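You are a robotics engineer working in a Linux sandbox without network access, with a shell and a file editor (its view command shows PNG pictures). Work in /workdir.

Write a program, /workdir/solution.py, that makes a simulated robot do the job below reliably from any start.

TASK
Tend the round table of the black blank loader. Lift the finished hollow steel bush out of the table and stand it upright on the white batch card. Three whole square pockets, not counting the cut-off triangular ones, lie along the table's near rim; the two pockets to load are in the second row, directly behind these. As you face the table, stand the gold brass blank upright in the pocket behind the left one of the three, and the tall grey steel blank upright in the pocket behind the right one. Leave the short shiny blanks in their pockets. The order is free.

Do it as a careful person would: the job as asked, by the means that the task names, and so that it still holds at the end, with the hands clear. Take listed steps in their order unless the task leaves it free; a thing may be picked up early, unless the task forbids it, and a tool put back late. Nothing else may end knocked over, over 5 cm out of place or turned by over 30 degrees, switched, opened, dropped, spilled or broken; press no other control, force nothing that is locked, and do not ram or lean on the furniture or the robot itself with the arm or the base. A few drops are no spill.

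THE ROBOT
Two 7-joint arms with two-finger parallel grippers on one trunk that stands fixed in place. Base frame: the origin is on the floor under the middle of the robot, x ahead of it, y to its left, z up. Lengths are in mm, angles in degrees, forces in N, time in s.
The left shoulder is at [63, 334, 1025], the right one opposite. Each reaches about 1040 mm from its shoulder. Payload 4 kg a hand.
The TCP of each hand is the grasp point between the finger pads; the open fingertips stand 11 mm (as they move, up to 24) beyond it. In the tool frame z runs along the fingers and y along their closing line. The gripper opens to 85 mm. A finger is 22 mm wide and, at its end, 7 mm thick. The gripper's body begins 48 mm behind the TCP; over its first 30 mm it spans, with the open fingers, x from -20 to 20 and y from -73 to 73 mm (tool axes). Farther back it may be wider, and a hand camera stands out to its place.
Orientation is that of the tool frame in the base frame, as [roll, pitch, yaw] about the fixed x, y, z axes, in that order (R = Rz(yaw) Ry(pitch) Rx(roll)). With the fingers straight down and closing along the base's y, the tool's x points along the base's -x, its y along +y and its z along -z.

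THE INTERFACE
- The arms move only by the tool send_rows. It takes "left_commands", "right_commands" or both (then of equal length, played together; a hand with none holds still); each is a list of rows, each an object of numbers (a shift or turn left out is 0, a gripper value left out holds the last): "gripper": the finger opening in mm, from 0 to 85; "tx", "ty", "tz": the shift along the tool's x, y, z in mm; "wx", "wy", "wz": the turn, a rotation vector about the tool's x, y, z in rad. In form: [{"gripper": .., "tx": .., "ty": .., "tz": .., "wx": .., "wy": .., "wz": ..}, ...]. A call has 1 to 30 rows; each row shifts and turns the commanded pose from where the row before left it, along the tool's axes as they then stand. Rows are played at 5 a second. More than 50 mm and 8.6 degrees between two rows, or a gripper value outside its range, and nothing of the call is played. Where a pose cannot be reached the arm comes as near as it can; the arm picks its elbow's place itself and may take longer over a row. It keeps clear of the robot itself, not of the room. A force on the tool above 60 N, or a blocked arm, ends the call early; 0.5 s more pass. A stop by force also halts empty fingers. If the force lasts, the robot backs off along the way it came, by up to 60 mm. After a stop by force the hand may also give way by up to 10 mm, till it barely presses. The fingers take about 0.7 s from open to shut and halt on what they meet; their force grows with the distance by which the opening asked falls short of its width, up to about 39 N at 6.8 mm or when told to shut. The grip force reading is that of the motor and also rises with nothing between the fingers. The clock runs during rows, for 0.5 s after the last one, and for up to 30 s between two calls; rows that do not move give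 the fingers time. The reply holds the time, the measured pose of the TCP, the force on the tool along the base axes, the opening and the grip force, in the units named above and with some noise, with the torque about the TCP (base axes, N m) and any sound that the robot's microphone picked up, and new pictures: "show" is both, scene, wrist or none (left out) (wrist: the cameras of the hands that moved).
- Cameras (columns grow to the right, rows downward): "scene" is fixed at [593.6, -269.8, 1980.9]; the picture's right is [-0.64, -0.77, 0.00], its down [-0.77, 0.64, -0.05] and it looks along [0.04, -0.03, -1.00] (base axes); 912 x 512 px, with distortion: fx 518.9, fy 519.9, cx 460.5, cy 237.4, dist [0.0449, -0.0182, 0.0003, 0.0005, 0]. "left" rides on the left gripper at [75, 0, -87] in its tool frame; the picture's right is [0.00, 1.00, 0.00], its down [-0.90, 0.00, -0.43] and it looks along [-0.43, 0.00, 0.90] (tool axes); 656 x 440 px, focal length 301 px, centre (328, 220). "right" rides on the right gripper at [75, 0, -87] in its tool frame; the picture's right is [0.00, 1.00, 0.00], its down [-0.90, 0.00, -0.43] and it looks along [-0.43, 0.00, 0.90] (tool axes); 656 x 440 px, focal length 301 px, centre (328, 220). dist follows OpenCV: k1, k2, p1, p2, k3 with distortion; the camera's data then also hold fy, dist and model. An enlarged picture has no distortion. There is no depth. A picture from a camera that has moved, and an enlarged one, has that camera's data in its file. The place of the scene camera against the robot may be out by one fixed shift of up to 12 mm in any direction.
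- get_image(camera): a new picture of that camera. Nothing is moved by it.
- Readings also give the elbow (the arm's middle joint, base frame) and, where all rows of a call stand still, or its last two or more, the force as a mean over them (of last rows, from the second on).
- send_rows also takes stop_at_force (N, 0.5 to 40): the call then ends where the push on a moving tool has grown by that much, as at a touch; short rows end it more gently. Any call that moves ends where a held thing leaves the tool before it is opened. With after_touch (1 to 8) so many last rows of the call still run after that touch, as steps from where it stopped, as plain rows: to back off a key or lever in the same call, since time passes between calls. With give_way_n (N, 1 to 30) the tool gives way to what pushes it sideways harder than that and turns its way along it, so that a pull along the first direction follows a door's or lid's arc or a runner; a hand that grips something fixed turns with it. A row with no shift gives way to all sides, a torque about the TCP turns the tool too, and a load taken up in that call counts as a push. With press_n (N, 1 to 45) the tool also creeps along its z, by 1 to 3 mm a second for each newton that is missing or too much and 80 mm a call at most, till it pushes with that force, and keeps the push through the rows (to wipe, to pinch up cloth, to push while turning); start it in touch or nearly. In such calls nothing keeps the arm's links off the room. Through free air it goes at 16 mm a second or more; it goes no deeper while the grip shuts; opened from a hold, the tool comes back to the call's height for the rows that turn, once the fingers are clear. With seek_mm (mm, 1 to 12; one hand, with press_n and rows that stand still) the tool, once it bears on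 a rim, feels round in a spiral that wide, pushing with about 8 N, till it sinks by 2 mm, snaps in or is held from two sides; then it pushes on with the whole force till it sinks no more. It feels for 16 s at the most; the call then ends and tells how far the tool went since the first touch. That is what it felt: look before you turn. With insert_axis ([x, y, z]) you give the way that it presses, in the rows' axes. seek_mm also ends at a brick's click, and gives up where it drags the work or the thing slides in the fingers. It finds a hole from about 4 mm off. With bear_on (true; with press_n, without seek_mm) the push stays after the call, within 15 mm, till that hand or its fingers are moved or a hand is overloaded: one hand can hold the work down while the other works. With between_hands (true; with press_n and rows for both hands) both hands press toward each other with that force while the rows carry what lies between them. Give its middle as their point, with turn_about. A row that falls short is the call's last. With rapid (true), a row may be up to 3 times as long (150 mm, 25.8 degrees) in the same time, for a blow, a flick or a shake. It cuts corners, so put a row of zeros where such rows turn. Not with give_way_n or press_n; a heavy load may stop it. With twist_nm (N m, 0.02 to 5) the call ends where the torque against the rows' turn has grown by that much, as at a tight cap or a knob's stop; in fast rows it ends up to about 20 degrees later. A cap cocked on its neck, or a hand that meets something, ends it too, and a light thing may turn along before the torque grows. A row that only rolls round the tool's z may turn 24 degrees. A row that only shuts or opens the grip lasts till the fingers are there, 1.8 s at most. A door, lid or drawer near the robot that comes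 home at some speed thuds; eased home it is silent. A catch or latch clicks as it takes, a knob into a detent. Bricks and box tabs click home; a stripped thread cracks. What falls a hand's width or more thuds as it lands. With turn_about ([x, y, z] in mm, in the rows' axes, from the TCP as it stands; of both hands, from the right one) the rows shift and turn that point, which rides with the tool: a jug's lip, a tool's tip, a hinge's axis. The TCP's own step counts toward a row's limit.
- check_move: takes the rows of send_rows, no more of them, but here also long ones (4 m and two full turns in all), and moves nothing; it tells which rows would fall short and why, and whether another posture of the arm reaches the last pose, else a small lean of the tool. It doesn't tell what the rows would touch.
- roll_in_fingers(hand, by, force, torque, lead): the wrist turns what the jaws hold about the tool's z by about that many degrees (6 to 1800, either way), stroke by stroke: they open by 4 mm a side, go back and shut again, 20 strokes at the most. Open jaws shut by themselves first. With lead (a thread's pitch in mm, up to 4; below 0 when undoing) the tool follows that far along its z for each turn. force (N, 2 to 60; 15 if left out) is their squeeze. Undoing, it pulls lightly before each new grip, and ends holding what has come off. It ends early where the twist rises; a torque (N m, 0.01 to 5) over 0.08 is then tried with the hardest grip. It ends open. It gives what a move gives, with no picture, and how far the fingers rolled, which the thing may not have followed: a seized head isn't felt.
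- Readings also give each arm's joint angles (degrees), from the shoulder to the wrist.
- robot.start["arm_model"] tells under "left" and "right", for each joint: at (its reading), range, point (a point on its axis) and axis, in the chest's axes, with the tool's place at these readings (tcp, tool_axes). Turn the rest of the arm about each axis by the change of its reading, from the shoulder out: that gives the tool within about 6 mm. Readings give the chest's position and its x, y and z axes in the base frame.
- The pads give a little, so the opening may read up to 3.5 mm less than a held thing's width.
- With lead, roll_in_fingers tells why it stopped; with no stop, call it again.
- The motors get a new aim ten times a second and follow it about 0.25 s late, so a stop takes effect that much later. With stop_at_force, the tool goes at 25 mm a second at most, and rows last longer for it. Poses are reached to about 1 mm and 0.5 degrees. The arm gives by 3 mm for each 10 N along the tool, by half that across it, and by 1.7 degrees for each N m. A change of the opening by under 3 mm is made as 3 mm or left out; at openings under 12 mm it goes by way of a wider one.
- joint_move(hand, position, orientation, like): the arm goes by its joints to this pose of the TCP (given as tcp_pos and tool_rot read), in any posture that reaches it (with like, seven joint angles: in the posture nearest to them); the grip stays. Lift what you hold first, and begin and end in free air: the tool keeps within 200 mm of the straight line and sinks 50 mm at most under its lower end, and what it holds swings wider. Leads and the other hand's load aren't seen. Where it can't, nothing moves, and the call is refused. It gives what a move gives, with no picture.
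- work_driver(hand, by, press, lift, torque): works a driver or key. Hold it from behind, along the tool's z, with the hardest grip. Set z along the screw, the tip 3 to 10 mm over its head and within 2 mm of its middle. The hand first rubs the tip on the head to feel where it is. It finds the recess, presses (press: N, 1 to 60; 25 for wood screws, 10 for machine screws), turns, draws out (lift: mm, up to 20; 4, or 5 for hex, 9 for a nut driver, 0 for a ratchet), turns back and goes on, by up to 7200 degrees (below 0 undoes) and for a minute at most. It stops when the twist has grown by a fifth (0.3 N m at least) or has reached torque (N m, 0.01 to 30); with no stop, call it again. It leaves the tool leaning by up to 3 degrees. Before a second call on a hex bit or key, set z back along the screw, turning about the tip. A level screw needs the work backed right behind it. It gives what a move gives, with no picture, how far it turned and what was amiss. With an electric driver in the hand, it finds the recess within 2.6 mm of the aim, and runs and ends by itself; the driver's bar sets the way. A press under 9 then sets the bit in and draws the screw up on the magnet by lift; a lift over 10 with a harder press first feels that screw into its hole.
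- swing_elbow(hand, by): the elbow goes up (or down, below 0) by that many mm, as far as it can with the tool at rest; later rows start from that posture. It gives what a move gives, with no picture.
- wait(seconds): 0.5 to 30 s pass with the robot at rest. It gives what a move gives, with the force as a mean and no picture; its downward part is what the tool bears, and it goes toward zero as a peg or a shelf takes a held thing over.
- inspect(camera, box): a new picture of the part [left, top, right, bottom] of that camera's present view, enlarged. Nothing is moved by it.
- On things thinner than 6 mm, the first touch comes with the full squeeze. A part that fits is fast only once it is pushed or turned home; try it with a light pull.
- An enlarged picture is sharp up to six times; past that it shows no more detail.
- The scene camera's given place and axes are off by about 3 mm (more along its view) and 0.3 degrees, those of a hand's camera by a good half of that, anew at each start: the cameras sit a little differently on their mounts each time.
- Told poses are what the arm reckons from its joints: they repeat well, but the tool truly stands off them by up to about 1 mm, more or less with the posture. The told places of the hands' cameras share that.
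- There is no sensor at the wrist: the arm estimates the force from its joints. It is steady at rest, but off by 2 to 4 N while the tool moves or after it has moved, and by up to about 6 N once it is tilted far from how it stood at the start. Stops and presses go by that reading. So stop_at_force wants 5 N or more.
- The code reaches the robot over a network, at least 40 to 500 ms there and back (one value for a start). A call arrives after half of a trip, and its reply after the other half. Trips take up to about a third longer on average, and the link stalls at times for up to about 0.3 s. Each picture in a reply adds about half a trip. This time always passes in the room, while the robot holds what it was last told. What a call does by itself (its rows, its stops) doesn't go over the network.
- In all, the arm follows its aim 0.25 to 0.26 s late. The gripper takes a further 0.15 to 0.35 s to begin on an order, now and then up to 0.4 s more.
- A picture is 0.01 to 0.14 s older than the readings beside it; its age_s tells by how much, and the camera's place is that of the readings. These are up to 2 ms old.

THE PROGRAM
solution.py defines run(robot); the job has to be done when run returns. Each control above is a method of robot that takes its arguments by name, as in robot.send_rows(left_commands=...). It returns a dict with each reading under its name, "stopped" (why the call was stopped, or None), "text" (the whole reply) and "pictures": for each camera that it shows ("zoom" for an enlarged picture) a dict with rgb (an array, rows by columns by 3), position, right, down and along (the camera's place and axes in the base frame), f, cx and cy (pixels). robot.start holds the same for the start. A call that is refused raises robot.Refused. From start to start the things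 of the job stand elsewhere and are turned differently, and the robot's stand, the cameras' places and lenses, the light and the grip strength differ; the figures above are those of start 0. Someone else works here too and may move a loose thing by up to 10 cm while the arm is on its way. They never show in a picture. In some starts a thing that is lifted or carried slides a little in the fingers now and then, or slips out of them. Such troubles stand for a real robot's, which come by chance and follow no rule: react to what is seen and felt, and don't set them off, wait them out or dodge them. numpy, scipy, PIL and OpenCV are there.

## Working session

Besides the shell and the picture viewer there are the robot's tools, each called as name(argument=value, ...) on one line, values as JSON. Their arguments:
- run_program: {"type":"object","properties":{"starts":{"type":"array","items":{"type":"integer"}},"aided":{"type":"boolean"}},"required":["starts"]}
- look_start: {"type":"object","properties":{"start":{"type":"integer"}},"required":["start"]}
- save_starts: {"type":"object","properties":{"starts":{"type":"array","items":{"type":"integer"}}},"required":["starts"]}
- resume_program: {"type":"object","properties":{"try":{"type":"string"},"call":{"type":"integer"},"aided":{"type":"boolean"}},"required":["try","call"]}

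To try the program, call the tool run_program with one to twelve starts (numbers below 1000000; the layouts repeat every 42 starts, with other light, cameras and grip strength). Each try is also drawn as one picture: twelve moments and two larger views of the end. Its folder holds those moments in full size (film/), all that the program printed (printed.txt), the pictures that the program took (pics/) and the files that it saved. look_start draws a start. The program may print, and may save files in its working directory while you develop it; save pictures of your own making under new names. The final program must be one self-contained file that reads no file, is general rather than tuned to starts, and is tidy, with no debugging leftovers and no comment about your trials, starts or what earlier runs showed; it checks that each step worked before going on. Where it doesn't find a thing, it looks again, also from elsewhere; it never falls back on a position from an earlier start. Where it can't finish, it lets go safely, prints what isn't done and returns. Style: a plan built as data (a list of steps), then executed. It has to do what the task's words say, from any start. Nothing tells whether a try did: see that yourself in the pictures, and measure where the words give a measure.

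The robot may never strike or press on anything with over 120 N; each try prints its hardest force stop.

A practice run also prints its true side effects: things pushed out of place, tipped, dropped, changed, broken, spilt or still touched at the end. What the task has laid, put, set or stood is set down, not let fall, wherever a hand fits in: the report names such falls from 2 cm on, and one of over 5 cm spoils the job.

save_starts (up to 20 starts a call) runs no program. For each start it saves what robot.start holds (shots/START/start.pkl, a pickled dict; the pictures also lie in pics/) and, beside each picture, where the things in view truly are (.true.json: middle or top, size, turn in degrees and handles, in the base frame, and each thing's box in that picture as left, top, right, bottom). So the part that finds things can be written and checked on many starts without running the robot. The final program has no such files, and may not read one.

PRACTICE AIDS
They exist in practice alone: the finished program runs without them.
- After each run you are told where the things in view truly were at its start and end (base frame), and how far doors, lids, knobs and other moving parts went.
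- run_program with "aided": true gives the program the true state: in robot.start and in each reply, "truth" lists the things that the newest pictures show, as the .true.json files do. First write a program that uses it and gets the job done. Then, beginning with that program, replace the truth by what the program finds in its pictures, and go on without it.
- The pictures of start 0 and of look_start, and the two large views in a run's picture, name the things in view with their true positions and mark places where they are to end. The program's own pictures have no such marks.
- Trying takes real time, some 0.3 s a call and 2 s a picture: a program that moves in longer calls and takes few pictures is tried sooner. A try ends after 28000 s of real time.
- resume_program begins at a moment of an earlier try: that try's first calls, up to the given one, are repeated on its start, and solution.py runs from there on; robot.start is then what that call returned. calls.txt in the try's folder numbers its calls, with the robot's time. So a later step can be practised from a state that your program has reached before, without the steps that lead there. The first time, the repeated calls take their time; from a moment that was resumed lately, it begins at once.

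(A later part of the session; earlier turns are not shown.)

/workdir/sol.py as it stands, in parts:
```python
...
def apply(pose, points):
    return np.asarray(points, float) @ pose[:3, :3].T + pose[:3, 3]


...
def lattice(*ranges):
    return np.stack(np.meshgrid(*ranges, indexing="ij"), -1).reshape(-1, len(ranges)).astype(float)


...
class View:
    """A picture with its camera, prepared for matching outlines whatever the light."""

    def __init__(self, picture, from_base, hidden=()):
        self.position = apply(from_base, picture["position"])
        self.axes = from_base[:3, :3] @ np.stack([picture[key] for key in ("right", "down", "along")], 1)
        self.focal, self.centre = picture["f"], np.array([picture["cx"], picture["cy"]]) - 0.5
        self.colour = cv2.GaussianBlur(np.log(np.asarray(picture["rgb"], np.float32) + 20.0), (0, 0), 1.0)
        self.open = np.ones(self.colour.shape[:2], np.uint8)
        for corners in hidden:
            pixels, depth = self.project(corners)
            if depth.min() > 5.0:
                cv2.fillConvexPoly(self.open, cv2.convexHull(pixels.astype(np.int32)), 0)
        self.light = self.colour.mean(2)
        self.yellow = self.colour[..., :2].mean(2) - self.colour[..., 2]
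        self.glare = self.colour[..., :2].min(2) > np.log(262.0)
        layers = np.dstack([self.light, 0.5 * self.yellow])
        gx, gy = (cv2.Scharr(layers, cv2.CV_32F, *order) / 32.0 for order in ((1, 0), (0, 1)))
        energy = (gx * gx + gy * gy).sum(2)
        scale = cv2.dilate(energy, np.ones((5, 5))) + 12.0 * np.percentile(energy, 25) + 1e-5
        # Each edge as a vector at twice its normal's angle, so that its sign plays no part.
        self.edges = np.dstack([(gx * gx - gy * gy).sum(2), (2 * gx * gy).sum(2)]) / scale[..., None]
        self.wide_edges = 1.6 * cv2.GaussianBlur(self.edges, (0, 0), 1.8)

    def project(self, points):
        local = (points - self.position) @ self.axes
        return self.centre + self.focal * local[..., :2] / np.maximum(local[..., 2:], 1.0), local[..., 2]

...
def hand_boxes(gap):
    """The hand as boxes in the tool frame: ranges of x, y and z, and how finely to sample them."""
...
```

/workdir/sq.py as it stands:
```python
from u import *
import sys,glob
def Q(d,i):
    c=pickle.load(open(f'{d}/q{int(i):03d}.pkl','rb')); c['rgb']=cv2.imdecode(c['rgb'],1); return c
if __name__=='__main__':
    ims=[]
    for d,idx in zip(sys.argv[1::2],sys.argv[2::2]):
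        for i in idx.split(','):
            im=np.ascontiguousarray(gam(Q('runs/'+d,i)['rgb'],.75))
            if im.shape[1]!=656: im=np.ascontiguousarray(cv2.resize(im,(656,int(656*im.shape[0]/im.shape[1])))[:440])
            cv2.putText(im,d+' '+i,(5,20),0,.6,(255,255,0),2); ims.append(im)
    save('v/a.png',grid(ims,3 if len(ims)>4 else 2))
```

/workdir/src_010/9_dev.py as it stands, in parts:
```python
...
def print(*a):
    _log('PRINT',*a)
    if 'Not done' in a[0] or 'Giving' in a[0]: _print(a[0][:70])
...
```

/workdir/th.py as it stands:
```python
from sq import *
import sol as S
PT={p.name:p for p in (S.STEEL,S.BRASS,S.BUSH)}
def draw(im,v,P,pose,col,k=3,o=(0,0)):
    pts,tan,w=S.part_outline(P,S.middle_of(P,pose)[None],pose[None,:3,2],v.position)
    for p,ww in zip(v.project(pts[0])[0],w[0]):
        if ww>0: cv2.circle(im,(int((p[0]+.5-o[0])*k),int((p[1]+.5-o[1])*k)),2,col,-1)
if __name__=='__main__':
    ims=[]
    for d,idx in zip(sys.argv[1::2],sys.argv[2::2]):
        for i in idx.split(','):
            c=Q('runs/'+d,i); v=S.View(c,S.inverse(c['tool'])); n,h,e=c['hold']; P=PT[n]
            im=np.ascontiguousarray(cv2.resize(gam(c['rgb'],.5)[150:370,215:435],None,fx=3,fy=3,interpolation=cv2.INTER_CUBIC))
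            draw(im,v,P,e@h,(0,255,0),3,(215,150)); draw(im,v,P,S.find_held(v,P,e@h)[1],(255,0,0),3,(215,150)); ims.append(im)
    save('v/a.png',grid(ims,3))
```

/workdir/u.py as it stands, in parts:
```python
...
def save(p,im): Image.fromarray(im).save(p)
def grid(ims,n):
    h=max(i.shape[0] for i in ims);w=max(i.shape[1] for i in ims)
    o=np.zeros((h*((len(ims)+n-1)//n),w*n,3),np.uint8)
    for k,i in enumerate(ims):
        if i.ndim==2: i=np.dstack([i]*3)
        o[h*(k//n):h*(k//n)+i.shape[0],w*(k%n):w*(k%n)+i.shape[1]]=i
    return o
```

run_program(starts=[43,45,51,52,53,55,56,57,60,61,62,63], aided=true)

```text
start 43: the program ran to its end; ended at 447 s after 265 calls; force stops 0; side effects: none; picture: runs/011_start43/film.png
truly, at the start (base frame, mm): turned bush middle [739.0, -265.0, 932.0], turned 0.0 degrees; batch card middle [570.0, 55.0, 821.0], turned 90.0 degrees; steel blank middle [590.0, 197.0, 850.0], turned 26.0 degrees; second loading pocket top [757.0, -452.0, 916.0], turned -180.0 degrees; brass blank middle [571.0, 322.0, 860.0], turned 77.0 degrees; first loading pocket top [757.0, -268.0, 916.0], turned -180.0 degrees
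truly, at the end (base frame, mm): turned bush middle [741.0, -276.0, 941.0], turned 2.0 degrees; batch card middle [570.0, 55.0, 821.0], turned 90.0 degrees; steel blank middle [574.0, -405.0, 840.0], turned -93.0 degrees; second loading pocket top [757.0, -452.0, 916.0], turned -180.0 degrees; brass blank middle [555.0, 168.0, 860.0], turned 85.0 degrees; first loading pocket top [757.0, -268.0, 916.0], turned -180.0 degrees
Not done: steel blank to the right pocket
Not done: brass blank to the left pocket
Not done: bush to the card

start 45: the program ran to its end; ended at 320 s after 206 calls; force stops 0; side effects: bush tipped; brass blank on the floor; bush was dropped, not set down; picture: runs/011_start45/film.png
truly, at the start (base frame, mm): turned bush middle [789.0, -265.0, 932.0], turned 0.0 degrees; batch card middle [619.0, 27.0, 821.0], turned 89.0 degrees; steel blank middle [638.0, 183.0, 850.0], turned -115.0 degrees; second loading pocket top [807.0, -452.0, 916.0], turned -180.0 degrees; brass blank middle [642.0, 328.0, 860.0], turned -95.0 degrees; first loading pocket top [807.0, -268.0, 916.0], turned -180.0 degrees
truly, at the end (base frame, mm): turned bush middle [639.0, -225.0, 838.0], turned -129.0 degrees; batch card middle [619.0, 27.0, 821.0], turned 89.0 degrees; steel blank middle [710.0, -453.0, 920.0], turned 179.0 degrees; second loading pocket top [807.0, -452.0, 916.0], turned -180.0 degrees; brass blank middle [409.0, -126.0, 15.0], turned 158.0 degrees; first loading pocket top [807.0, -268.0, 916.0], turned -180.0 degrees
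Not done: steel blank to the right pocket
Not done: brass blank to the left pocket
Not done: bush to the card

start 51: the program ran to its end; ended at 439 s after 288 calls; force stops 0; side effects: bush tipped; bush was dropped, not set down; picture: runs/011_start51/film.png
truly, at the start (base frame, mm): turned bush middle [739.0, -315.0, 932.0], turned 0.0 degrees; batch card middle [586.0, 71.0, 821.0], turned -57.0 degrees; steel blank middle [562.0, 187.0, 850.0], turned -54.0 degrees; second loading pocket top [757.0, -502.0, 916.0], turned -180.0 degrees; brass blank middle [553.0, 401.0, 860.0], turned -94.0 degrees; first loading pocket top [757.0, -318.0, 916.0], turned -180.0 degrees
truly, at the end (base frame, mm): turned bush middle [613.0, -311.0, 838.0], turned 65.0 degrees; batch card middle [584.0, 71.0, 821.0], turned -56.0 degrees; steel blank middle [669.0, -473.0, 942.0], turned -85.0 degrees; second loading pocket top [757.0, -502.0, 916.0], turned -180.0 degrees; brass blank middle [558.0, -216.0, 835.0], turned -153.0 degrees; first loading pocket top [757.0, -318.0, 916.0], turned -180.0 degrees
Not done: steel blank to the right pocket
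Not done: brass blank to the left pocket
Not done: bush to the card

start 52: the program ran to its end; ended at 386 s after 223 calls; force stops 0; side effects: bush tipped; picture: runs/011_start52/film.png
truly, at the start (base frame, mm): turned bush middle [739.0, -315.0, 932.0], turned 0.0 degrees; batch card middle [570.0, 15.0, 821.0], turned 90.0 degrees; steel blank middle [561.0, 115.0, 850.0], turned -121.0 degrees; second loading pocket top [757.0, -502.0, 916.0], turned -180.0 degrees; brass blank middle [558.0, 230.0, 860.0], turned 99.0 degrees; first loading pocket top [757.0, -318.0, 916.0], turned -180.0 degrees
truly, at the end (base frame, mm): turned bush middle [657.0, -334.0, 917.0], turned -38.0 degrees; batch card middle [570.0, 15.0, 821.0], turned 90.0 degrees; steel blank middle [748.0, -510.0, 944.0], turned -124.0 degrees; second loading pocket top [757.0, -502.0, 916.0], turned -180.0 degrees; brass blank middle [649.0, -314.0, 941.0], turned 141.0 degrees; first loading pocket top [757.0, -318.0, 916.0], turned -180.0 degrees
Not done: brass blank to the left pocket
Not done: bush to the card

start 53: the program ran to its end; ended at 384 s after 236 calls; force stops 0; side effects: brass blank on the floor; bush was dropped, not set down; picture: runs/011_start53/film.png
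truly, at the start (base frame, mm): turned bush middle [789.0, -215.0, 932.0], turned 0.0 degrees; batch card middle [672.0, 185.0, 821.0], turned 105.0 degrees; steel blank middle [630.0, 347.0, 850.0], turned 43.0 degrees; second loading pocket top [807.0, -402.0, 916.0], turned -180.0 degrees; brass blank middle [620.0, 430.0, 860.0], turned 0.0 degrees; first loading pocket top [807.0, -218.0, 916.0], turned -180.0 degrees
truly, at the end (base frame, mm): turned bush middle [703.0, -125.0, 840.0], turned 2.0 degrees; batch card middle [672.0, 185.0, 821.0], turned 105.0 degrees; steel blank middle [596.0, -393.0, 840.0], turned -97.0 degrees; second loading pocket top [807.0, -402.0, 916.0], turned 180.0 degrees; brass blank middle [350.0, -106.0, 15.0], turned -100.0 degrees; first loading pocket top [807.0, -218.0, 916.0], turned 180.0 degrees
Not done: steel blank to the right pocket
Not done: brass blank to the left pocket
Not done: bush to the card

start 55: the program ran to its end; ended at 451 s after 288 calls; force stops 0; side effects: none; picture: runs/011_start55/film.png
truly, at the start (base frame, mm): turned bush middle [739.0, -265.0, 932.0], turned 0.0 degrees; batch card middle [569.0, -4.0, 821.0], turned 90.0 degrees; steel blank middle [576.0, 177.0, 850.0], turned -120.0 degrees; second loading pocket top [757.0, -452.0, 916.0], turned -180.0 degrees; brass blank middle [556.0, 259.0, 860.0], turned 173.0 degrees; first loading pocket top [757.0, -268.0, 916.0], turned -180.0 degrees
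truly, at the end (base frame, mm): turned bush middle [552.0, -382.0, 840.0], turned -7.0 degrees; batch card middle [569.0, -4.0, 821.0], turned 90.0 degrees; steel blank middle [694.0, -443.0, 949.0], turned -171.0 degrees; second loading pocket top [757.0, -452.0, 916.0], turned 180.0 degrees; brass blank middle [588.0, -177.0, 835.0], turned 174.0 degrees; first loading pocket top [757.0, -268.0, 916.0], turned 180.0 degrees
Not done: steel blank to the right pocket
Not done: brass blank to the left pocket
Not done: bush to the card

start 56: the program ran to its end; ended at 563 s after 310 calls; force stops 0; side effects: none; picture: runs/011_start56/film.png
truly, at the start (base frame, mm): turned bush middle [789.0, -265.0, 932.0], turned 0.0 degrees; batch card middle [625.0, 127.0, 821.0], turned -171.0 degrees; steel blank middle [619.0, 287.0, 850.0], turned -178.0 degrees; second loading pocket top [807.0, -452.0, 916.0], turned -180.0 degrees; brass blank middle [601.0, 376.0, 860.0], turned 57.0 degrees; first loading pocket top [807.0, -268.0, 916.0], turned -180.0 degrees
truly, at the end (base frame, mm): turned bush middle [603.0, -385.0, 840.0], turned -13.0 degrees; batch card middle [625.0, 127.0, 821.0], turned -171.0 degrees; steel blank middle [748.0, -445.0, 950.0], turned 146.0 degrees; second loading pocket top [807.0, -452.0, 916.0], turned -180.0 degrees; brass blank middle [603.0, -247.0, 835.0], turned -100.0 degrees; first loading pocket top [807.0, -268.0, 916.0], turned -180.0 degrees
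Not done: steel blank to the right pocket
Not done: brass blank to the left pocket
Not done: bush to the card

start 57: the program ran to its end; ended at 481 s after 237 calls; force stops 0; side effects: brass blank is still touched; picture: runs/011_start57/film.png
truly, at the start (base frame, mm): turned bush middle [739.0, -315.0, 932.0], turned 0.0 degrees; batch card middle [619.0, 74.0, 821.0], turned 147.0 degrees; steel blank middle [559.0, 199.0, 850.0], turned -138.0 degrees; second loading pocket top [757.0, -502.0, 916.0], turned -180.0 degrees; brass blank middle [570.0, 296.0, 860.0], turned 0.0 degrees; first loading pocket top [757.0, -318.0, 916.0], turned -180.0 degrees
truly, at the end (base frame, mm): turned bush middle [556.0, -436.0, 840.0], turned -10.0 degrees; batch card middle [619.0, 74.0, 821.0], turned 147.0 degrees; steel blank middle [692.0, -499.0, 949.0], turned -176.0 degrees; second loading pocket top [757.0, -502.0, 916.0], turned -180.0 degrees; brass blank middle [-4.0, -123.0, 148.0], turned -90.0 degrees; first loading pocket top [757.0, -318.0, 916.0], turned -180.0 degrees
Not done: steel blank to the right pocket
Not done: brass blank to the left pocket
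Not done: bush to the card

start 60: the program ran to its end; ended at 406 s after 252 calls; force stops 0; side effects: bush tipped; bush on the floor; bush was dropped, not set down; picture: runs/011_start60/film.png
truly, at the start (base frame, mm): turned bush middle [739.0, -165.0, 932.0], turned 0.0 degrees; batch card middle [597.0, 230.0, 821.0], turned 38.0 degrees; steel blank middle [563.0, 355.0, 850.0], turned 9.0 degrees; second loading pocket top [757.0, -352.0, 916.0], turned -180.0 degrees; brass blank middle [582.0, 468.0, 860.0], turned 119.0 degrees; first loading pocket top [757.0, -168.0, 916.0], turned -180.0 degrees
truly, at the end (base frame, mm): turned bush middle [233.0, 125.0, 18.0], turned -110.0 degrees; batch card middle [597.0, 230.0, 821.0], turned 38.0 degrees; steel blank middle [660.0, -362.0, 922.0], turned -45.0 degrees; second loading pocket top [757.0, -352.0, 916.0], turned -180.0 degrees; brass blank middle [561.0, -286.0, 835.0], turned -179.0 degrees; first loading pocket top [757.0, -168.0, 916.0], turned -180.0 degrees
Not done: steel blank to the right pocket
Not done: brass blank to the left pocket
Not done: bush to the card

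start 61: the program ran to its end; ended at 436 s after 260 calls; force stops 0; side effects: none; picture: runs/011_start61/film.png
truly, at the start (base frame, mm): turned bush middle [789.0, -265.0, 932.0], turned 0.0 degrees; batch card middle [619.0, -7.0, 821.0], turned 90.0 degrees; steel blank middle [619.0, 172.0, 850.0], turned 128.0 degrees; second loading pocket top [807.0, -452.0, 916.0], turned -180.0 degrees; brass blank middle [604.0, 284.0, 860.0], turned -134.0 degrees; first loading pocket top [807.0, -268.0, 916.0], turned -180.0 degrees
truly, at the end (base frame, mm): turned bush middle [605.0, -388.0, 840.0], turned -24.0 degrees; batch card middle [619.0, -7.0, 821.0], turned 90.0 degrees; steel blank middle [710.0, -451.0, 920.0], turned 88.0 degrees; second loading pocket top [807.0, -452.0, 916.0], turned 180.0 degrees; brass blank middle [590.0, -139.0, 835.0], turned -55.0 degrees; first loading pocket top [807.0, -268.0, 916.0], turned 180.0 degrees
Not done: steel blank to the right pocket
Not done: brass blank to the left pocket
Not done: bush to the card

start 62: the program ran to its end; ended at 337 s after 220 calls; force stops 0; side effects: brass blank on the floor; picture: runs/011_start62/film.png
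truly, at the start (base frame, mm): turned bush middle [739.0, -265.0, 932.0], turned 0.0 degrees; batch card middle [569.0, 28.0, 821.0], turned 89.0 degrees; steel blank middle [577.0, 195.0, 850.0], turned 96.0 degrees; second loading pocket top [757.0, -452.0, 916.0], turned -180.0 degrees; brass blank middle [596.0, 278.0, 860.0], turned -117.0 degrees; first loading pocket top [757.0, -268.0, 916.0], turned -180.0 degrees
truly, at the end (base frame, mm): turned bush middle [555.0, -385.0, 840.0], turned -13.0 degrees; batch card middle [569.0, 28.0, 821.0], turned 89.0 degrees; steel blank middle [748.0, -449.0, 944.0], turned 86.0 degrees; second loading pocket top [757.0, -452.0, 916.0], turned -180.0 degrees; brass blank middle [-365.0, -787.0, 15.0], turned 120.0 degrees; first loading pocket top [757.0, -268.0, 916.0], turned -180.0 degrees
Not done: brass blank to the left pocket
Not done: bush to the card

start 63: the program ran to its end; ended at 289 s after 183 calls; force stops 0; side effects: bush tipped; picture: runs/011_start63/film.png
truly, at the start (base frame, mm): turned bush middle [789.0, -265.0, 932.0], turned 0.0 degrees; batch card middle [620.0, 114.0, 821.0], turned 90.0 degrees; steel blank middle [615.0, 205.0, 850.0], turned -105.0 degrees; second loading pocket top [807.0, -452.0, 916.0], turned -180.0 degrees; brass blank middle [602.0, 337.0, 860.0], turned -70.0 degrees; first loading pocket top [807.0, -268.0, 916.0], turned -180.0 degrees
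truly, at the end (base frame, mm): turned bush middle [706.0, -282.0, 917.0], turned -50.0 degrees; batch card middle [620.0, 114.0, 821.0], turned 90.0 degrees; steel blank middle [619.0, -459.0, 840.0], turned 168.0 degrees; second loading pocket top [807.0, -452.0, 916.0], turned -180.0 degrees; brass blank middle [644.0, -281.0, 835.0], turned -19.0 degrees; first loading pocket top [807.0, -268.0, 916.0], turned -180.0 degrees
Not done: steel blank to the right pocket
Not done: brass blank to the left pocket
Not done: bush to the card
```

```bash
cd /workdir && for d in runs/011_*; do echo == $d; grep "FORCED drop\|FORCED tumb\|CRASH\|PRINT.*\(no hand\|not where\|clear way\|did not\)" $d/log.txt | cut -c1-130; done
```

```text
== runs/011_start43
 142.2 FORCED drop [-194.7  -46.1   -9.4]
 187.0 FORCED drop [-177.7  -46.5   -8.9]
 212.6 FORCED tumbled steel blank [-182.9  -46.7  -76. ] 90
 296.0 FORCED tumbled bush [-16.1  82.5  25. ] 23
== runs/011_start45
  95.6 FORCED drop [-131.7  -46.7   -7.2]
 141.7 FORCED drop [-78.8 -65.1   6.3]
 157.1 FORCED tumbled steel blank [-96.6 -95.4   4. ] 73
 201.3 FORCED drop [-153.3  137.8   -5.3]
 225.9 FORCED tumbled bush [-168.2  139.4  -78. ] 96
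 286.5 FORCED drop [-186.6  137.7   -6.6]
 316.1 FORCED tumbled brass blank [-398.4  231.8 -901. ] 90
== runs/011_start51
 112.0 FORCED drop [-124.9  -45.8   -6.8]
 153.1 FORCED drop [-132.2  -63.5  -12.5]
 200.6 FORCED drop [-69.5 -74.5   8.3]
 245.1 FORCED drop [-73.7 -68.6   2.4]
 275.6 FORCED drop [-153.8  137.9   -5.8]
 300.1 FORCED tumbled bush [-144.2   97.9  -78. ] 96
 402.4 FORCED drop [-169.8  138.2   -7.7]
 423.9 FORCED tumbled brass blank [-199.2  193.   -81. ] 90
== runs/011_start52
 107.6 FORCED drop [-105.   -46.1   -1.5]
 155.6 FORCED drop [-29.  -92.3  19.2]
 183.3 FORCED tumbled steel blank [ -8.1 -96.1  28. ] 56
 224.3 FORCED drop [-36.7  95.8  17.2]
 248.9 FORCED tumbled bush [-98.  97.   2.] 70
 341.5 FORCED drop [-80.1 137.8   5.4]
 369.6 FORCED tumbled brass blank [-107.  100.   25.] 57
== runs/011_start53
  92.1 FORCED drop [-168.9  -46.    -9.8]
 115.7 FORCED tumbled steel blank [-211.1  -84.9  -76. ] 90
 205.4 FORCED drop [-186.4  138.6   -5.7]
 249.7 PRINT bush to the ledge: the bush is not where it was
 272.8 FORCED tumbled bush [-104.  183.  -76.] 0
 380.4 FORCED tumbled brass blank [-457.   202.2 -901. ] 90
== runs/011_start55
  92.5 FORCED drop [-36.4 -88.8  17.2]
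 133.5 FORCED drop [-42.6 -87.1  11.1]
 164.1 FORCED drop [-44.5 -86.5  10.7]
 194.4 FORCED drop [-46.6 -85.   10.5]
 234.9 FORCED drop [-50.7 -84.4   9.5]
 251.1 FORCED drop [-12.9  95.5  -1.5]
 309.0 FORCED drop [-170.1  138.    -5.9]
 407.6 FORCED drop [-153.8  138.    -7. ]
 437.8 FORCED tumbled brass blank [-169.3  182.6  -81. ] 90
== runs/011_start56
  99.0 FORCED drop [-125.2  -46.4   -7.2]
 146.3 FORCED drop [-91.6 -46.    2.1]
 201.8 FORCED drop [-43.5 -84.3  15.4]
 240.9 FORCED drop [-45.3 -83.8  10.9]
 283.8 FORCED drop [-47.7 -84.4  10.3]
 312.8 FORCED drop [-123.9  137.6   -6. ]
 358.7 FORCED drop [-128.8  136.7  -10.4]
 407.9 FORCED drop [-170.1  137.6   -5.6]
 521.7 FORCED drop [-101.4  138.6    0.1]
 547.6 FORCED tumbled brass blank [-204.7  112.2  -81. ] 90
== runs/011_start57
 128.0 FORCED drop [-51.3 -80.9  13.1]
 185.3 FORCED drop [-56.3 -88.8   7.7]
 229.2 FORCED drop [-56.4 -88.6   7.9]
 274.0 FORCED drop [-57.8 -88.6   6.8]
 315.9 FORCED drop [-169.6  137.8   -5.6]
 446.9 FORCED drop [-87.4 138.2   3.1]
 475.7 FORCED tumbled brass blank [-749.7  282.  -761. ] 90
== runs/011_start60
  89.1 FORCED drop [-177.1  -46.    -9.1]
 136.9 FORCED drop [-186.1  -45.9   -9.6]
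 192.9 FORCED drop [-57.8 -79.9  11.4]
 218.7 FORCED tumbled steel blank [ -97.3 -103.8    6. ] 71
 277.1 FORCED drop [-170.3  138.    -5.5]
 302.0 FORCED tumbled bush [-227.3   78.3  -78. ] 96
 367.9 FORCED drop [-51.  108.   13.4]
 389.8 FORCED tumbled brass blank [-196.3  -27.7  -81. ] 90
== runs/011_start61
  91.7 FORCED drop [-185.8  -46.2   -9.1]
 137.2 FORCED drop [-91.5 -45.    2.2]
 165.6 FORCED drop [-107.3  -60.1   -5.5]
 209.1 FORCED drop [-109.6  -60.1   -6.6]
 254.7 FORCED drop [-89.6 -60.    3. ]
 287.8 FORCED drop [-169.9  138.1   -5.9]
 392.0 FORCED drop [-153.3  137.5   -7.2]
 419.1 FORCED tumbled brass blank [-215.1  222.7  -81. ] 90
== runs/011_start62
  94.6 FORCED drop [-43.8 -85.6  15. ]
 138.7 FORCED drop [-21.9 -92.4  21.6]
 157.6 FORCED tumbled steel blank [ -7.9 -91.1  28. ] 56
 203.2 FORCED drop [-186.   137.9   -5.7]
 303.7 FORCED drop [-187.   137.8   -6.8]
 333.4 FORCED tumbled brass blank [-1120.9  -429.1  -901. ] 90
== runs/011_start63
  99.5 FORCED drop [-186.4  -45.7   -9.7]
 124.1 FORCED tumbled steel blank [-186.8  -99.9  -76. ] 90
 161.4 FORCED drop [-63.8 106.2  10.2]
 187.8 FORCED tumbled bush [-101.    77.7    1. ] 75
 248.7 FORCED drop [-162.4  137.9   -6.8]
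 275.1 FORCED tumbled brass blank [-163.    78.3  -81. ] 90
```

```bash
cd /workdir && grep -n "CHOSE\|PRINT\|MOVED\|FORCED" runs/011_start53/log.txt | cut -c1-150; tail -42 runs/011_start53/log.txt | head -30 | cut -c1-230; for s in 28 5; do grep -B7 "brass blank slipped" runs/010_start$s/log.txt | cut -c1-230; done; for s in 0 24; do grep -B6 "steel blank slipped" runs/010_start$s/log.txt | cut -c1-230; done
```

```text
21:  41.8 CHOSE steel blank right up [-173.4  657.3  -96. ] [  0. -92.   0.] 13.0
63:  92.1 FORCED drop [-168.9  -46.    -9.8]
67:  97.9 PRINT steel blank to the right pocket: the steel blank slipped out of the fingers
75: 115.7 FORCED tumbled steel blank [-211.1  -84.9  -76. ] 90
80: 124.7 PRINT steel blank to the right pocket: tumbled
83: 124.7 CHOSE bush right up [-12.9  95.2  -3.4] [-203.   25.  -96.] 9.0
108: 152.1 PRINT bush to the ledge: the bush slipped out of the fingers
118: 171.7 CHOSE bush right up [-8.4 94.7 -2.3] [-203.   25.  -96.] 9.0
153: 205.4 FORCED drop [-186.4  138.6   -5.7]
157: 210.9 PRINT bush to the ledge: the bush slipped out of the fingers
167: 230.7 CHOSE bush right up [-160.2  172.1  -96. ] [-203.   25.  -96.] 7.8
176: 246.7 MOVED turned bush [-160.  172.  -76.] [-104.  185.  -76.] 0 2.0
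183: 249.7 PRINT bush to the ledge: the bush is not where it was
193: 272.8 FORCED tumbled bush [-104.  183.  -76.] 0
198: 280.7 PRINT bush to the ledge: tumbled
201: 280.7 CHOSE brass blank left up [-187.3  738.9  -96. ] [ 0. 92.  0.] 9.7
235: 311.3 CHOSE brass blank left up [-206.2  661.7  -96. ] [ 0. 92.  0.] 9.5
272: 337.9 CHOSE brass blank left up [-204.7  239.1  -96. ] [ 0. 92.  0.] 6.3
294: 356.6 MOVED brass blank [-249.  102.  -79.] [-457.  204. -901.] 90 -100.0
297: 358.4 PRINT brass blank to the left pocket: the brass blank slipped out of the fingers
308: 380.4 FORCED tumbled brass blank [-457.   202.2 -901. ] 90
309: 380.4 PRINT brass blank to the left pocket: tumbled
312: 383.9 PRINT Not done: steel blank to the right pocket
313: 383.9 PRINT Not done: brass blank to the left pocket
314: 383.9 PRINT Not done: bush to the card
 339.6     find_part pic 74 brass blank r15 0.90 [-204.9  239.1  -56. ] ax [0. 0. 1.] err [4.1 1.1 0. ] (0.0s)
 341.6 #209 l send 5 [-241.2  264.   -35.7] az -35 ln 63 g 50.7 F [-0.9 -0.4  1.8] q [ 26  45 -15 124  -8 -52  14] el [ 269 -130  298]   
 341.6     find_part pic 75 bush r115 0.37 [-136.3  205.4  -76. ] ax [0. 0. 1.] err [-32.3  22.4   0. ] (0.2s)
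 341.6     find_part pic 75 steel blank r115 0.37 [-176.2 -145.6  -66. ] ax [0. 0. 1.] err [ 34.9 -60.6  10. ] (0.1s)
 341.6     find_part pic 75 brass blank r15 0.84 [-204.8  239.3  -56. ] ax [0. 0. 1.] err [4.2 1.2 0. ] (0.0s)
 344.6 #211 l send 9 [-209.4  242.4  -54.8] az -35 ln 63 g 50.7 F [-1.1 -2.   1.7] q [ 27  49 -14 117  -8 -49  14] el [ 287 -142  275]   
 344.6     find_part pic 76 bush r115 0.30 [-209.8   73.6  -76. ] ax [0. 0. 1.] err [-105.8 -109.4    0. ] (0.3s)
 344.6     find_part pic 76 steel blank r115 0.24 [-206.9   29.4  -66. ] ax [0. 0. 1.] err [  4.2 114.3  10. ] (0.1s)
 344.6     find_part pic 76 brass blank r15 0.82 [-205.1  239.5  -56. ] ax [0. 0. 1.] err [3.8 1.4 0. ] (0.0s)
 346.6 #213 l send 1 [-210.   242.1  -54.7] az -35 ln 63 g 29.6 F [-2.1 -2.9  2. ] q [ 27  49 -14 117  -9 -49  14] el [ 286 -144  275]   
 346.6     find_held pic 77 0.84 d [-1.   2.7  1.5] ang 0.0 (0.1s)
 348.4 #215 l send 1 [-208.8  242.2  -43.9] az -35 ln 63 g 29.6 F [-1.  -2.2 -3.6] q [ 27  48 -14 117  -9 -48  14] el [ 279 -140  284] HELDERR [-1.4 -0.1  0.6] tilt 0/0  
 348.4     find_held pic 78 0.91 d [ 0.2  0.3 -0. ] ang 0.0 (0.3s)
 350.7 #217 l send 6 [-207.2  155.4  -44.3] az -35 ln 63 g 29.6 F [-2.   0.6 -4.6] q [ 38  50 -12 105 -21 -41  19] el [ 258 -199  269] HELDERR [-1.1 -0.1  0. ] tilt 0/0  
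 350.7     find_held pic 79 0.90 d [0.1 0.2 0.2] ang 0.0 (0.3s)
 352.1 #219 l send 1 [-207.4  140.8  -44.3] az -35 ln 63 g 29.6 F [-1.1 -0.5 -4.1] q [ 39  51 -13 103 -23 -40  22] el [ 258 -203  265] HELDERR [-1.2  0.6  0. ] tilt 0/0  
 352.1     find_held pic 80 0.90 d [0.2 1.2 0.1] ang 0.0 (0.2s)
 354.4 #221 l send 4 [-207.2  140.7   35.6] az -35 ln 63 g 0.0 F [ 0.4 -0.9  0.6] q [ 41  41 -10 102 -29 -31  26] el [ 214 -179  316] HELDERR [  -5.9  -59.8 -110.9] tilt 97/0 STOP the held thing left the tool; the comman thud
 356.6 MOVED brass blank [-249.  102.  -79.] [-457.  204. -901.] 90 -100.0
 356.6 #223 l send 1 [-207.3  140.9   34.7] az -35 ln 63 g 49.6 F [ 0.2 -0.7  0.5] q [ 41  41 -10 102 -29 -31  26] el [ 214 -179  316]   thud
 358.4 #224 l send 5 [-208.1  141.2  104.1] az -35 ln 63 g 49.6 F [-1.9 -1.1 -0.7] q [ 45  34  -3 100 -37 -20  32] el [ 169 -163  350]   
 358.4 PRINT brass blank to the left pocket: the brass blank slipped out of the fingers
 361.3 #225 l send 10 [-291.1  410.8  179.4] az -22 ln 56 g 49.6 F [-0.7 -2.8 -0.1] q [ 53  -1  22 125 -94  -8  87] el [  0   7 420]   
 364.1 #226 l send 10 [-374.3  679.9  253.7] az -7 ln 48 g 49.6 F [ 0.6 -1.7  1. ] q [  64  -41   36  119 -133  -53  144] el [-112  246  320]   
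 366.0 #227 l swin 0 [-373.9  679.9  253.9] az -7 ln 48 g 49.6 F [-0.4 -0.9  2.2] q [  37  -30   31  119 -160  -40  173] el [-163  129  365]   
 367.4 #228 l send 4 [-407.8  788.9  284.3] az -0 ln 45 g 49.6 F [-0.5 -0.2 -0.7] q [  53  -44   39  109 -141  -63  163] el [-168  235  303]   
 368.5 #229 l swin 0 [-407.3  788.5  284. ] az -0 ln 45 g 49.6 F [-0.6  0.1 -0.4] q [  46  -40   40  109 -148  -58  171] el [-182  195  323]   
 376.6 #230 l join 0 [-406.9  788.2  284.5] az -0 ln 45 g 49.6 F [-0.1 -2.1  0.1] q [ 10 -25  34 110  -6  50  29] el [-174   34  381]   
 378.8 #231 r send 8 [-200.1    0.5  160.4] az 0 ln 42 g 85.1 F [0.5 1.1 0. ] q [  1   8  -3 108   7  23  -9] el [ 58  -2 417]   
 378.8     find_part pic 82 brass blank r330 0.00  (0.0s)
 275.1 #165 l send 6 [-210.6  145.9  -44.2] az -45 ln 63 g 29.7 F [-1.6  0.2 -4.9] q [ 34  49 -17 112  -8 -44  17] el [ 268 -175  275] HELDERR [-4.1  1.2 -1.1] tilt 1/0  
 275.1     find_held pic 68 0.86 d [ 0.6 -0.1  0.7] ang 0.0 (0.4s)
 277.3 #167 l send 4 [-210.5  145.3   36.1] az -45 ln 63 g 0.0 F [-2.6  0.5  0.2] q [ 34  38 -16 111 -12 -33  18] el [ 219 -144  331] HELDERR [  -5.4   60.6 -108.2] tilt 84/0 STOP the held thing left the tool; the comman 
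 279.3 MOVED brass blank [-181.  219.  -81.] [-223.  441.  -81.] 90 101.0
 279.3 #169 l send 1 [-210.6  145.3   36.1] az -45 ln 63 g 50.5 F [-2.5  0.3  0.5] q [ 34  38 -16 111 -12 -33  18] el [ 218 -144  331]   
 281.8 MOVED brass blank [-223.  441.  -81.] [-217.  407.  -81.] 90 -79.0
 281.8 #170 l send 5 [-210.8  145.1  105.8] az -45 ln 63 g 50.5 F [-2.7  0.   1.2] q [ 35  30 -14 108 -15 -21  19] el [ 173 -119  365]   
 281.8 PRINT brass blank to the left pocket: the brass blank slipped out of the fingers
 319.8 #185 l send 5 [-208.5  142.2  -44.2] az -45 ln 63 g 29.6 F [ 1.5 -1.7 -4.8] q [ 34  50 -16 112  -8 -44  17] el [ 266 -179  274] HELDERR [-1.4  0.2 -0.1] tilt 0/0  
 319.8     find_held pic 77 0.84 d [0.7 0.  0.7] ang 0.0 (0.4s)
 322.3 #187 l send 4 [-207.9  142.9   35.2] az -45 ln 63 g 29.6 F [ 1.7 -4.  -4.8] q [ 34  39 -16 110 -12 -32  18] el [ 219 -147  329] HELDERR [-1.3  0.7 -0.5] tilt 0/0  
 322.3     find_held pic 78 0.86 d [ 0.1  0.4 -0.2] ang 0.0 (0.4s)
 325.1 #189 l send 10 [-161.7  143.2   35. ] az -45 ln 63 g 0.0 F [ 1.4 -1.9 -1.7] q [ 30  42 -17 104  -7 -28  17] el [ 244 -138  315] HELDERR [-13.5 -10.5 -89.3] tilt 0/0 STOP the held thing left the tool; the comman 
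 327.2 #191 l send 1 [-161.7  143.5   35. ] az -45 ln 63 g 49.6 F [ 1.3 -2.3 -1.6] q [ 30  42 -17 104  -7 -28  17] el [ 244 -137  315]   
 329.0 #192 l send 5 [-162.   143.3  105.3] az -45 ln 63 g 49.6 F [ 1.4 -1.1 -0.8] q [ 31  34 -15 101 -10 -17  17] el [ 203 -118  350]   
 329.0 PRINT brass blank to the left pocket: the brass blank slipped out of the fingers
  85.3     find_held pic 18 0.96 d [-0.5  0.7 -0.2] ang 0.2 (0.4s)
  87.5 #51 r send 5 [-209.1  -40.6  -41.7] az -40 ln 56 g 39.6 F [ 0.9  0.  -7.5] q [ 26  38  12 133 -62 -45   6] el [235 114 331] HELDERR [-2.3  0.4  0.2] tilt 0/0  
  87.5     find_held pic 19 0.96 d [ 0.1  0.3 -0.7] ang 0.2 (0.4s)
  89.4 #53 r send 4 [-209.   -40.7   34.3] az -40 ln 56 g 29.3 F [ 0.9 -0.5 -2.9] q [ 30  25  17 131 -76 -39  27] el [157  89 381] HELDERR [ -3.4  -0.5 -86.8] tilt 0/0 STOP  the held thing left the tool; the comma 
  91.4 #55 r send 1 [-209.1  -40.4   34.6] az -40 ln 56 g 60.7 F [ 0.1  0.1 -3.2] q [ 31  25  17 131 -76 -39  27] el [157  89 381]   
  93.0 #56 r send 5 [-209.3  -40.1  104.9] az -40 ln 56 g 60.7 F [ 1.3 -0.6 -1.3] q [ 32  14  18 126 -93 -40  52] el [ 93  55 407]   
  93.0 PRINT steel blank to the right pocket: the steel blank slipped out of the fingers
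 145.7     find_held pic 36 0.95 d [-0.5  0.3  1.5] ang 0.5 (0.4s)
 148.2 #89 r send 6 [-207.7  -42.4  -42.2] az -40 ln 56 g 39.5 F [-0.6 -0.6 -4.8] q [ 12  38  -7 133 -64 -55  12] el [255  50 331] HELDERR [-2.9 -0.  -0.3] tilt 0/0  
 148.2     find_held pic 37 0.96 d [-0.6  0.1 -0.1] ang 0.5 (0.5s)
 150.7 #91 r send 4 [-206.5  -41.8   34.8] az -40 ln 56 g 0.0 F [-0.7 -1.1  2.9] q [ 13  25  -6 130 -77 -48  31] el [172  37 382] HELDERR [ -5.6  -9.7 -87.3] tilt 0/0 STOP  the held thing left the tool; the comma 
 152.6 #93 r send 1 [-206.4  -41.8   35. ] az -40 ln 56 g 60.8 F [-0.7 -1.2  2.7] q [ 13  25  -6 130 -77 -48  31] el [172  36 382]   
 154.2 #94 r send 5 [-207.   -41.7  105. ] az -40 ln 56 g 60.8 F [-1.1 -0.2  1. ] q [ 13  14  -6 125 -92 -46  52] el [103  21 407]   
 154.2 PRINT steel blank to the right pocket: the steel blank slipped out of the fingers
```

```bash
cd /workdir && cat > ds.py <<'EOF'
from th import *
import json,os
np.set_printoptions(suppress=True,precision=1,linewidth=200)
N={'steel blank':'steel blank','brass blank':'brass blank','bush':'turned bush'}
def sets():
    out=[]
    for d in sorted(glob.glob('runs/011_*')):
        if not os.path.exists(d+'/sets.json'): continue
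        for s in json.load(open(d+'/sets.json')):
            s['d']=d; s['P']=PT[s['part']]; out.append(s)
    return out
def view(d,i):
    c=Q(d,i); T=c['from_base']@c['tool']
    v=S.View(c,c['from_base'],[S.apply(T,S.lattice(*sp)) for *sp,_ in S.hand_boxes(c['gap'])[:7]]); v.c=c; return v
def truth(v,P):
    x=v.c['truth'][N[P.name]]; return S.apply(v.c['from_base'],x['centre']),x['tilt']
def crop(v,p,r=70,k=2):
    u=np.rint(v.project(p)[0]).astype(int); im=cv2.copyMakeBorder(gam(v.c['rgb'],.7),400,400,400,400,0)
    u=np.clip(u,-300,[950,740])
    return np.ascontiguousarray(cv2.resize(im[u[1]-r+400:u[1]+r+400,u[0]-r+400:u[0]+r+400],None,fx=k,fy=k,interpolation=cv2.INTER_CUBIC)),(u[0]-r,u[1]-r)
if __name__=='__main__':
    ims=[]
    for n,s in enumerate(sets()):
        for i in (s['near']+s['far'])[:3]:
            v=view(s['d'],i); c,t=truth(v,s['P']); im=crop(v,c,70,1.5)[0]; cv2.putText(im,'%d %d t%d'%(n,i,t),(3,14),0,.5,(255,255,0),1); ims.append(im)
        print(n,s['d'],s['part'],c,t,s['near'],s['far'])
    save('v/a.png',grid(ims,9))
EOF
python ds.py
```

```text
0 runs/011_start43 steel blank [-182.9  -46.7  -76. ] 90 [42, 43, 44] [40, 41, 45]
1 runs/011_start43 bush [-16.1  82.5  25. ] 23 [55, 56, 57] [53, 54, 58]
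2 runs/011_start45 steel blank [-96.6 -95.4   4. ] 73 [32, 33, 34] [30, 31, 35]
3 runs/011_start45 bush [-168.2  139.4  -78. ] 96 [49, 50, 51] [47, 48, 52]
4 runs/011_start51 bush [-144.2   97.9  -78. ] 96 [61, 62, 63] [59, 60, 64]
5 runs/011_start51 brass blank [-199.2  193.   -81. ] 90 [101, 102, 103] [99, 100, 104]
6 runs/011_start52 steel blank [ -8.1 -96.1  28. ] 56 [32, 33, 34] [30, 31, 35]
7 runs/011_start52 bush [-98.  97.   2.] 70 [45, 46, 47] [43, 44, 48]
8 runs/011_start52 brass blank [-107.  100.   25.] 57 [75, 76, 77] [73, 74, 78]
9 runs/011_start53 steel blank [-211.1  -84.9  -76. ] 90 [22, 23, 24] [20, 21, 25]
10 runs/011_start53 bush [-104.  183.  -76.] 0 [50, 51, 52] [48, 49, 53]
11 runs/011_start55 brass blank [-169.3  182.6  -81. ] 90 [89, 90, 91] [87, 88, 92]
12 runs/011_start56 brass blank [-204.7  112.2  -81. ] 90 [98, 99, 100] [96, 97, 101]
13 runs/011_start60 steel blank [ -97.3 -103.8    6. ] 71 [42, 43, 44] [40, 41, 45]
14 runs/011_start60 bush [-227.3   78.3  -78. ] 96 [59, 60, 61] [57, 58, 62]
15 runs/011_start60 brass blank [-196.3  -27.7  -81. ] 90 [85, 86, 87] [83, 84, 88]
16 runs/011_start61 brass blank [-215.1  222.7  -81. ] 90 [87, 88, 89] [85, 86, 90]
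17 runs/011_start62 steel blank [ -7.9 -91.1  28. ] 56 [34, 35, 36] [32, 33, 37]
18 runs/011_start63 steel blank [-186.8  -99.9  -76. ] 90 [27, 28, 29] [25, 26, 30]
19 runs/011_start63 bush [-101.    77.7    1. ] 75 [40, 41, 42] [38, 39, 43]
20 runs/011_start63 brass blank [-163.    78.3  -81. ] 90 [63, 64, 65] [61, 62, 66]
```

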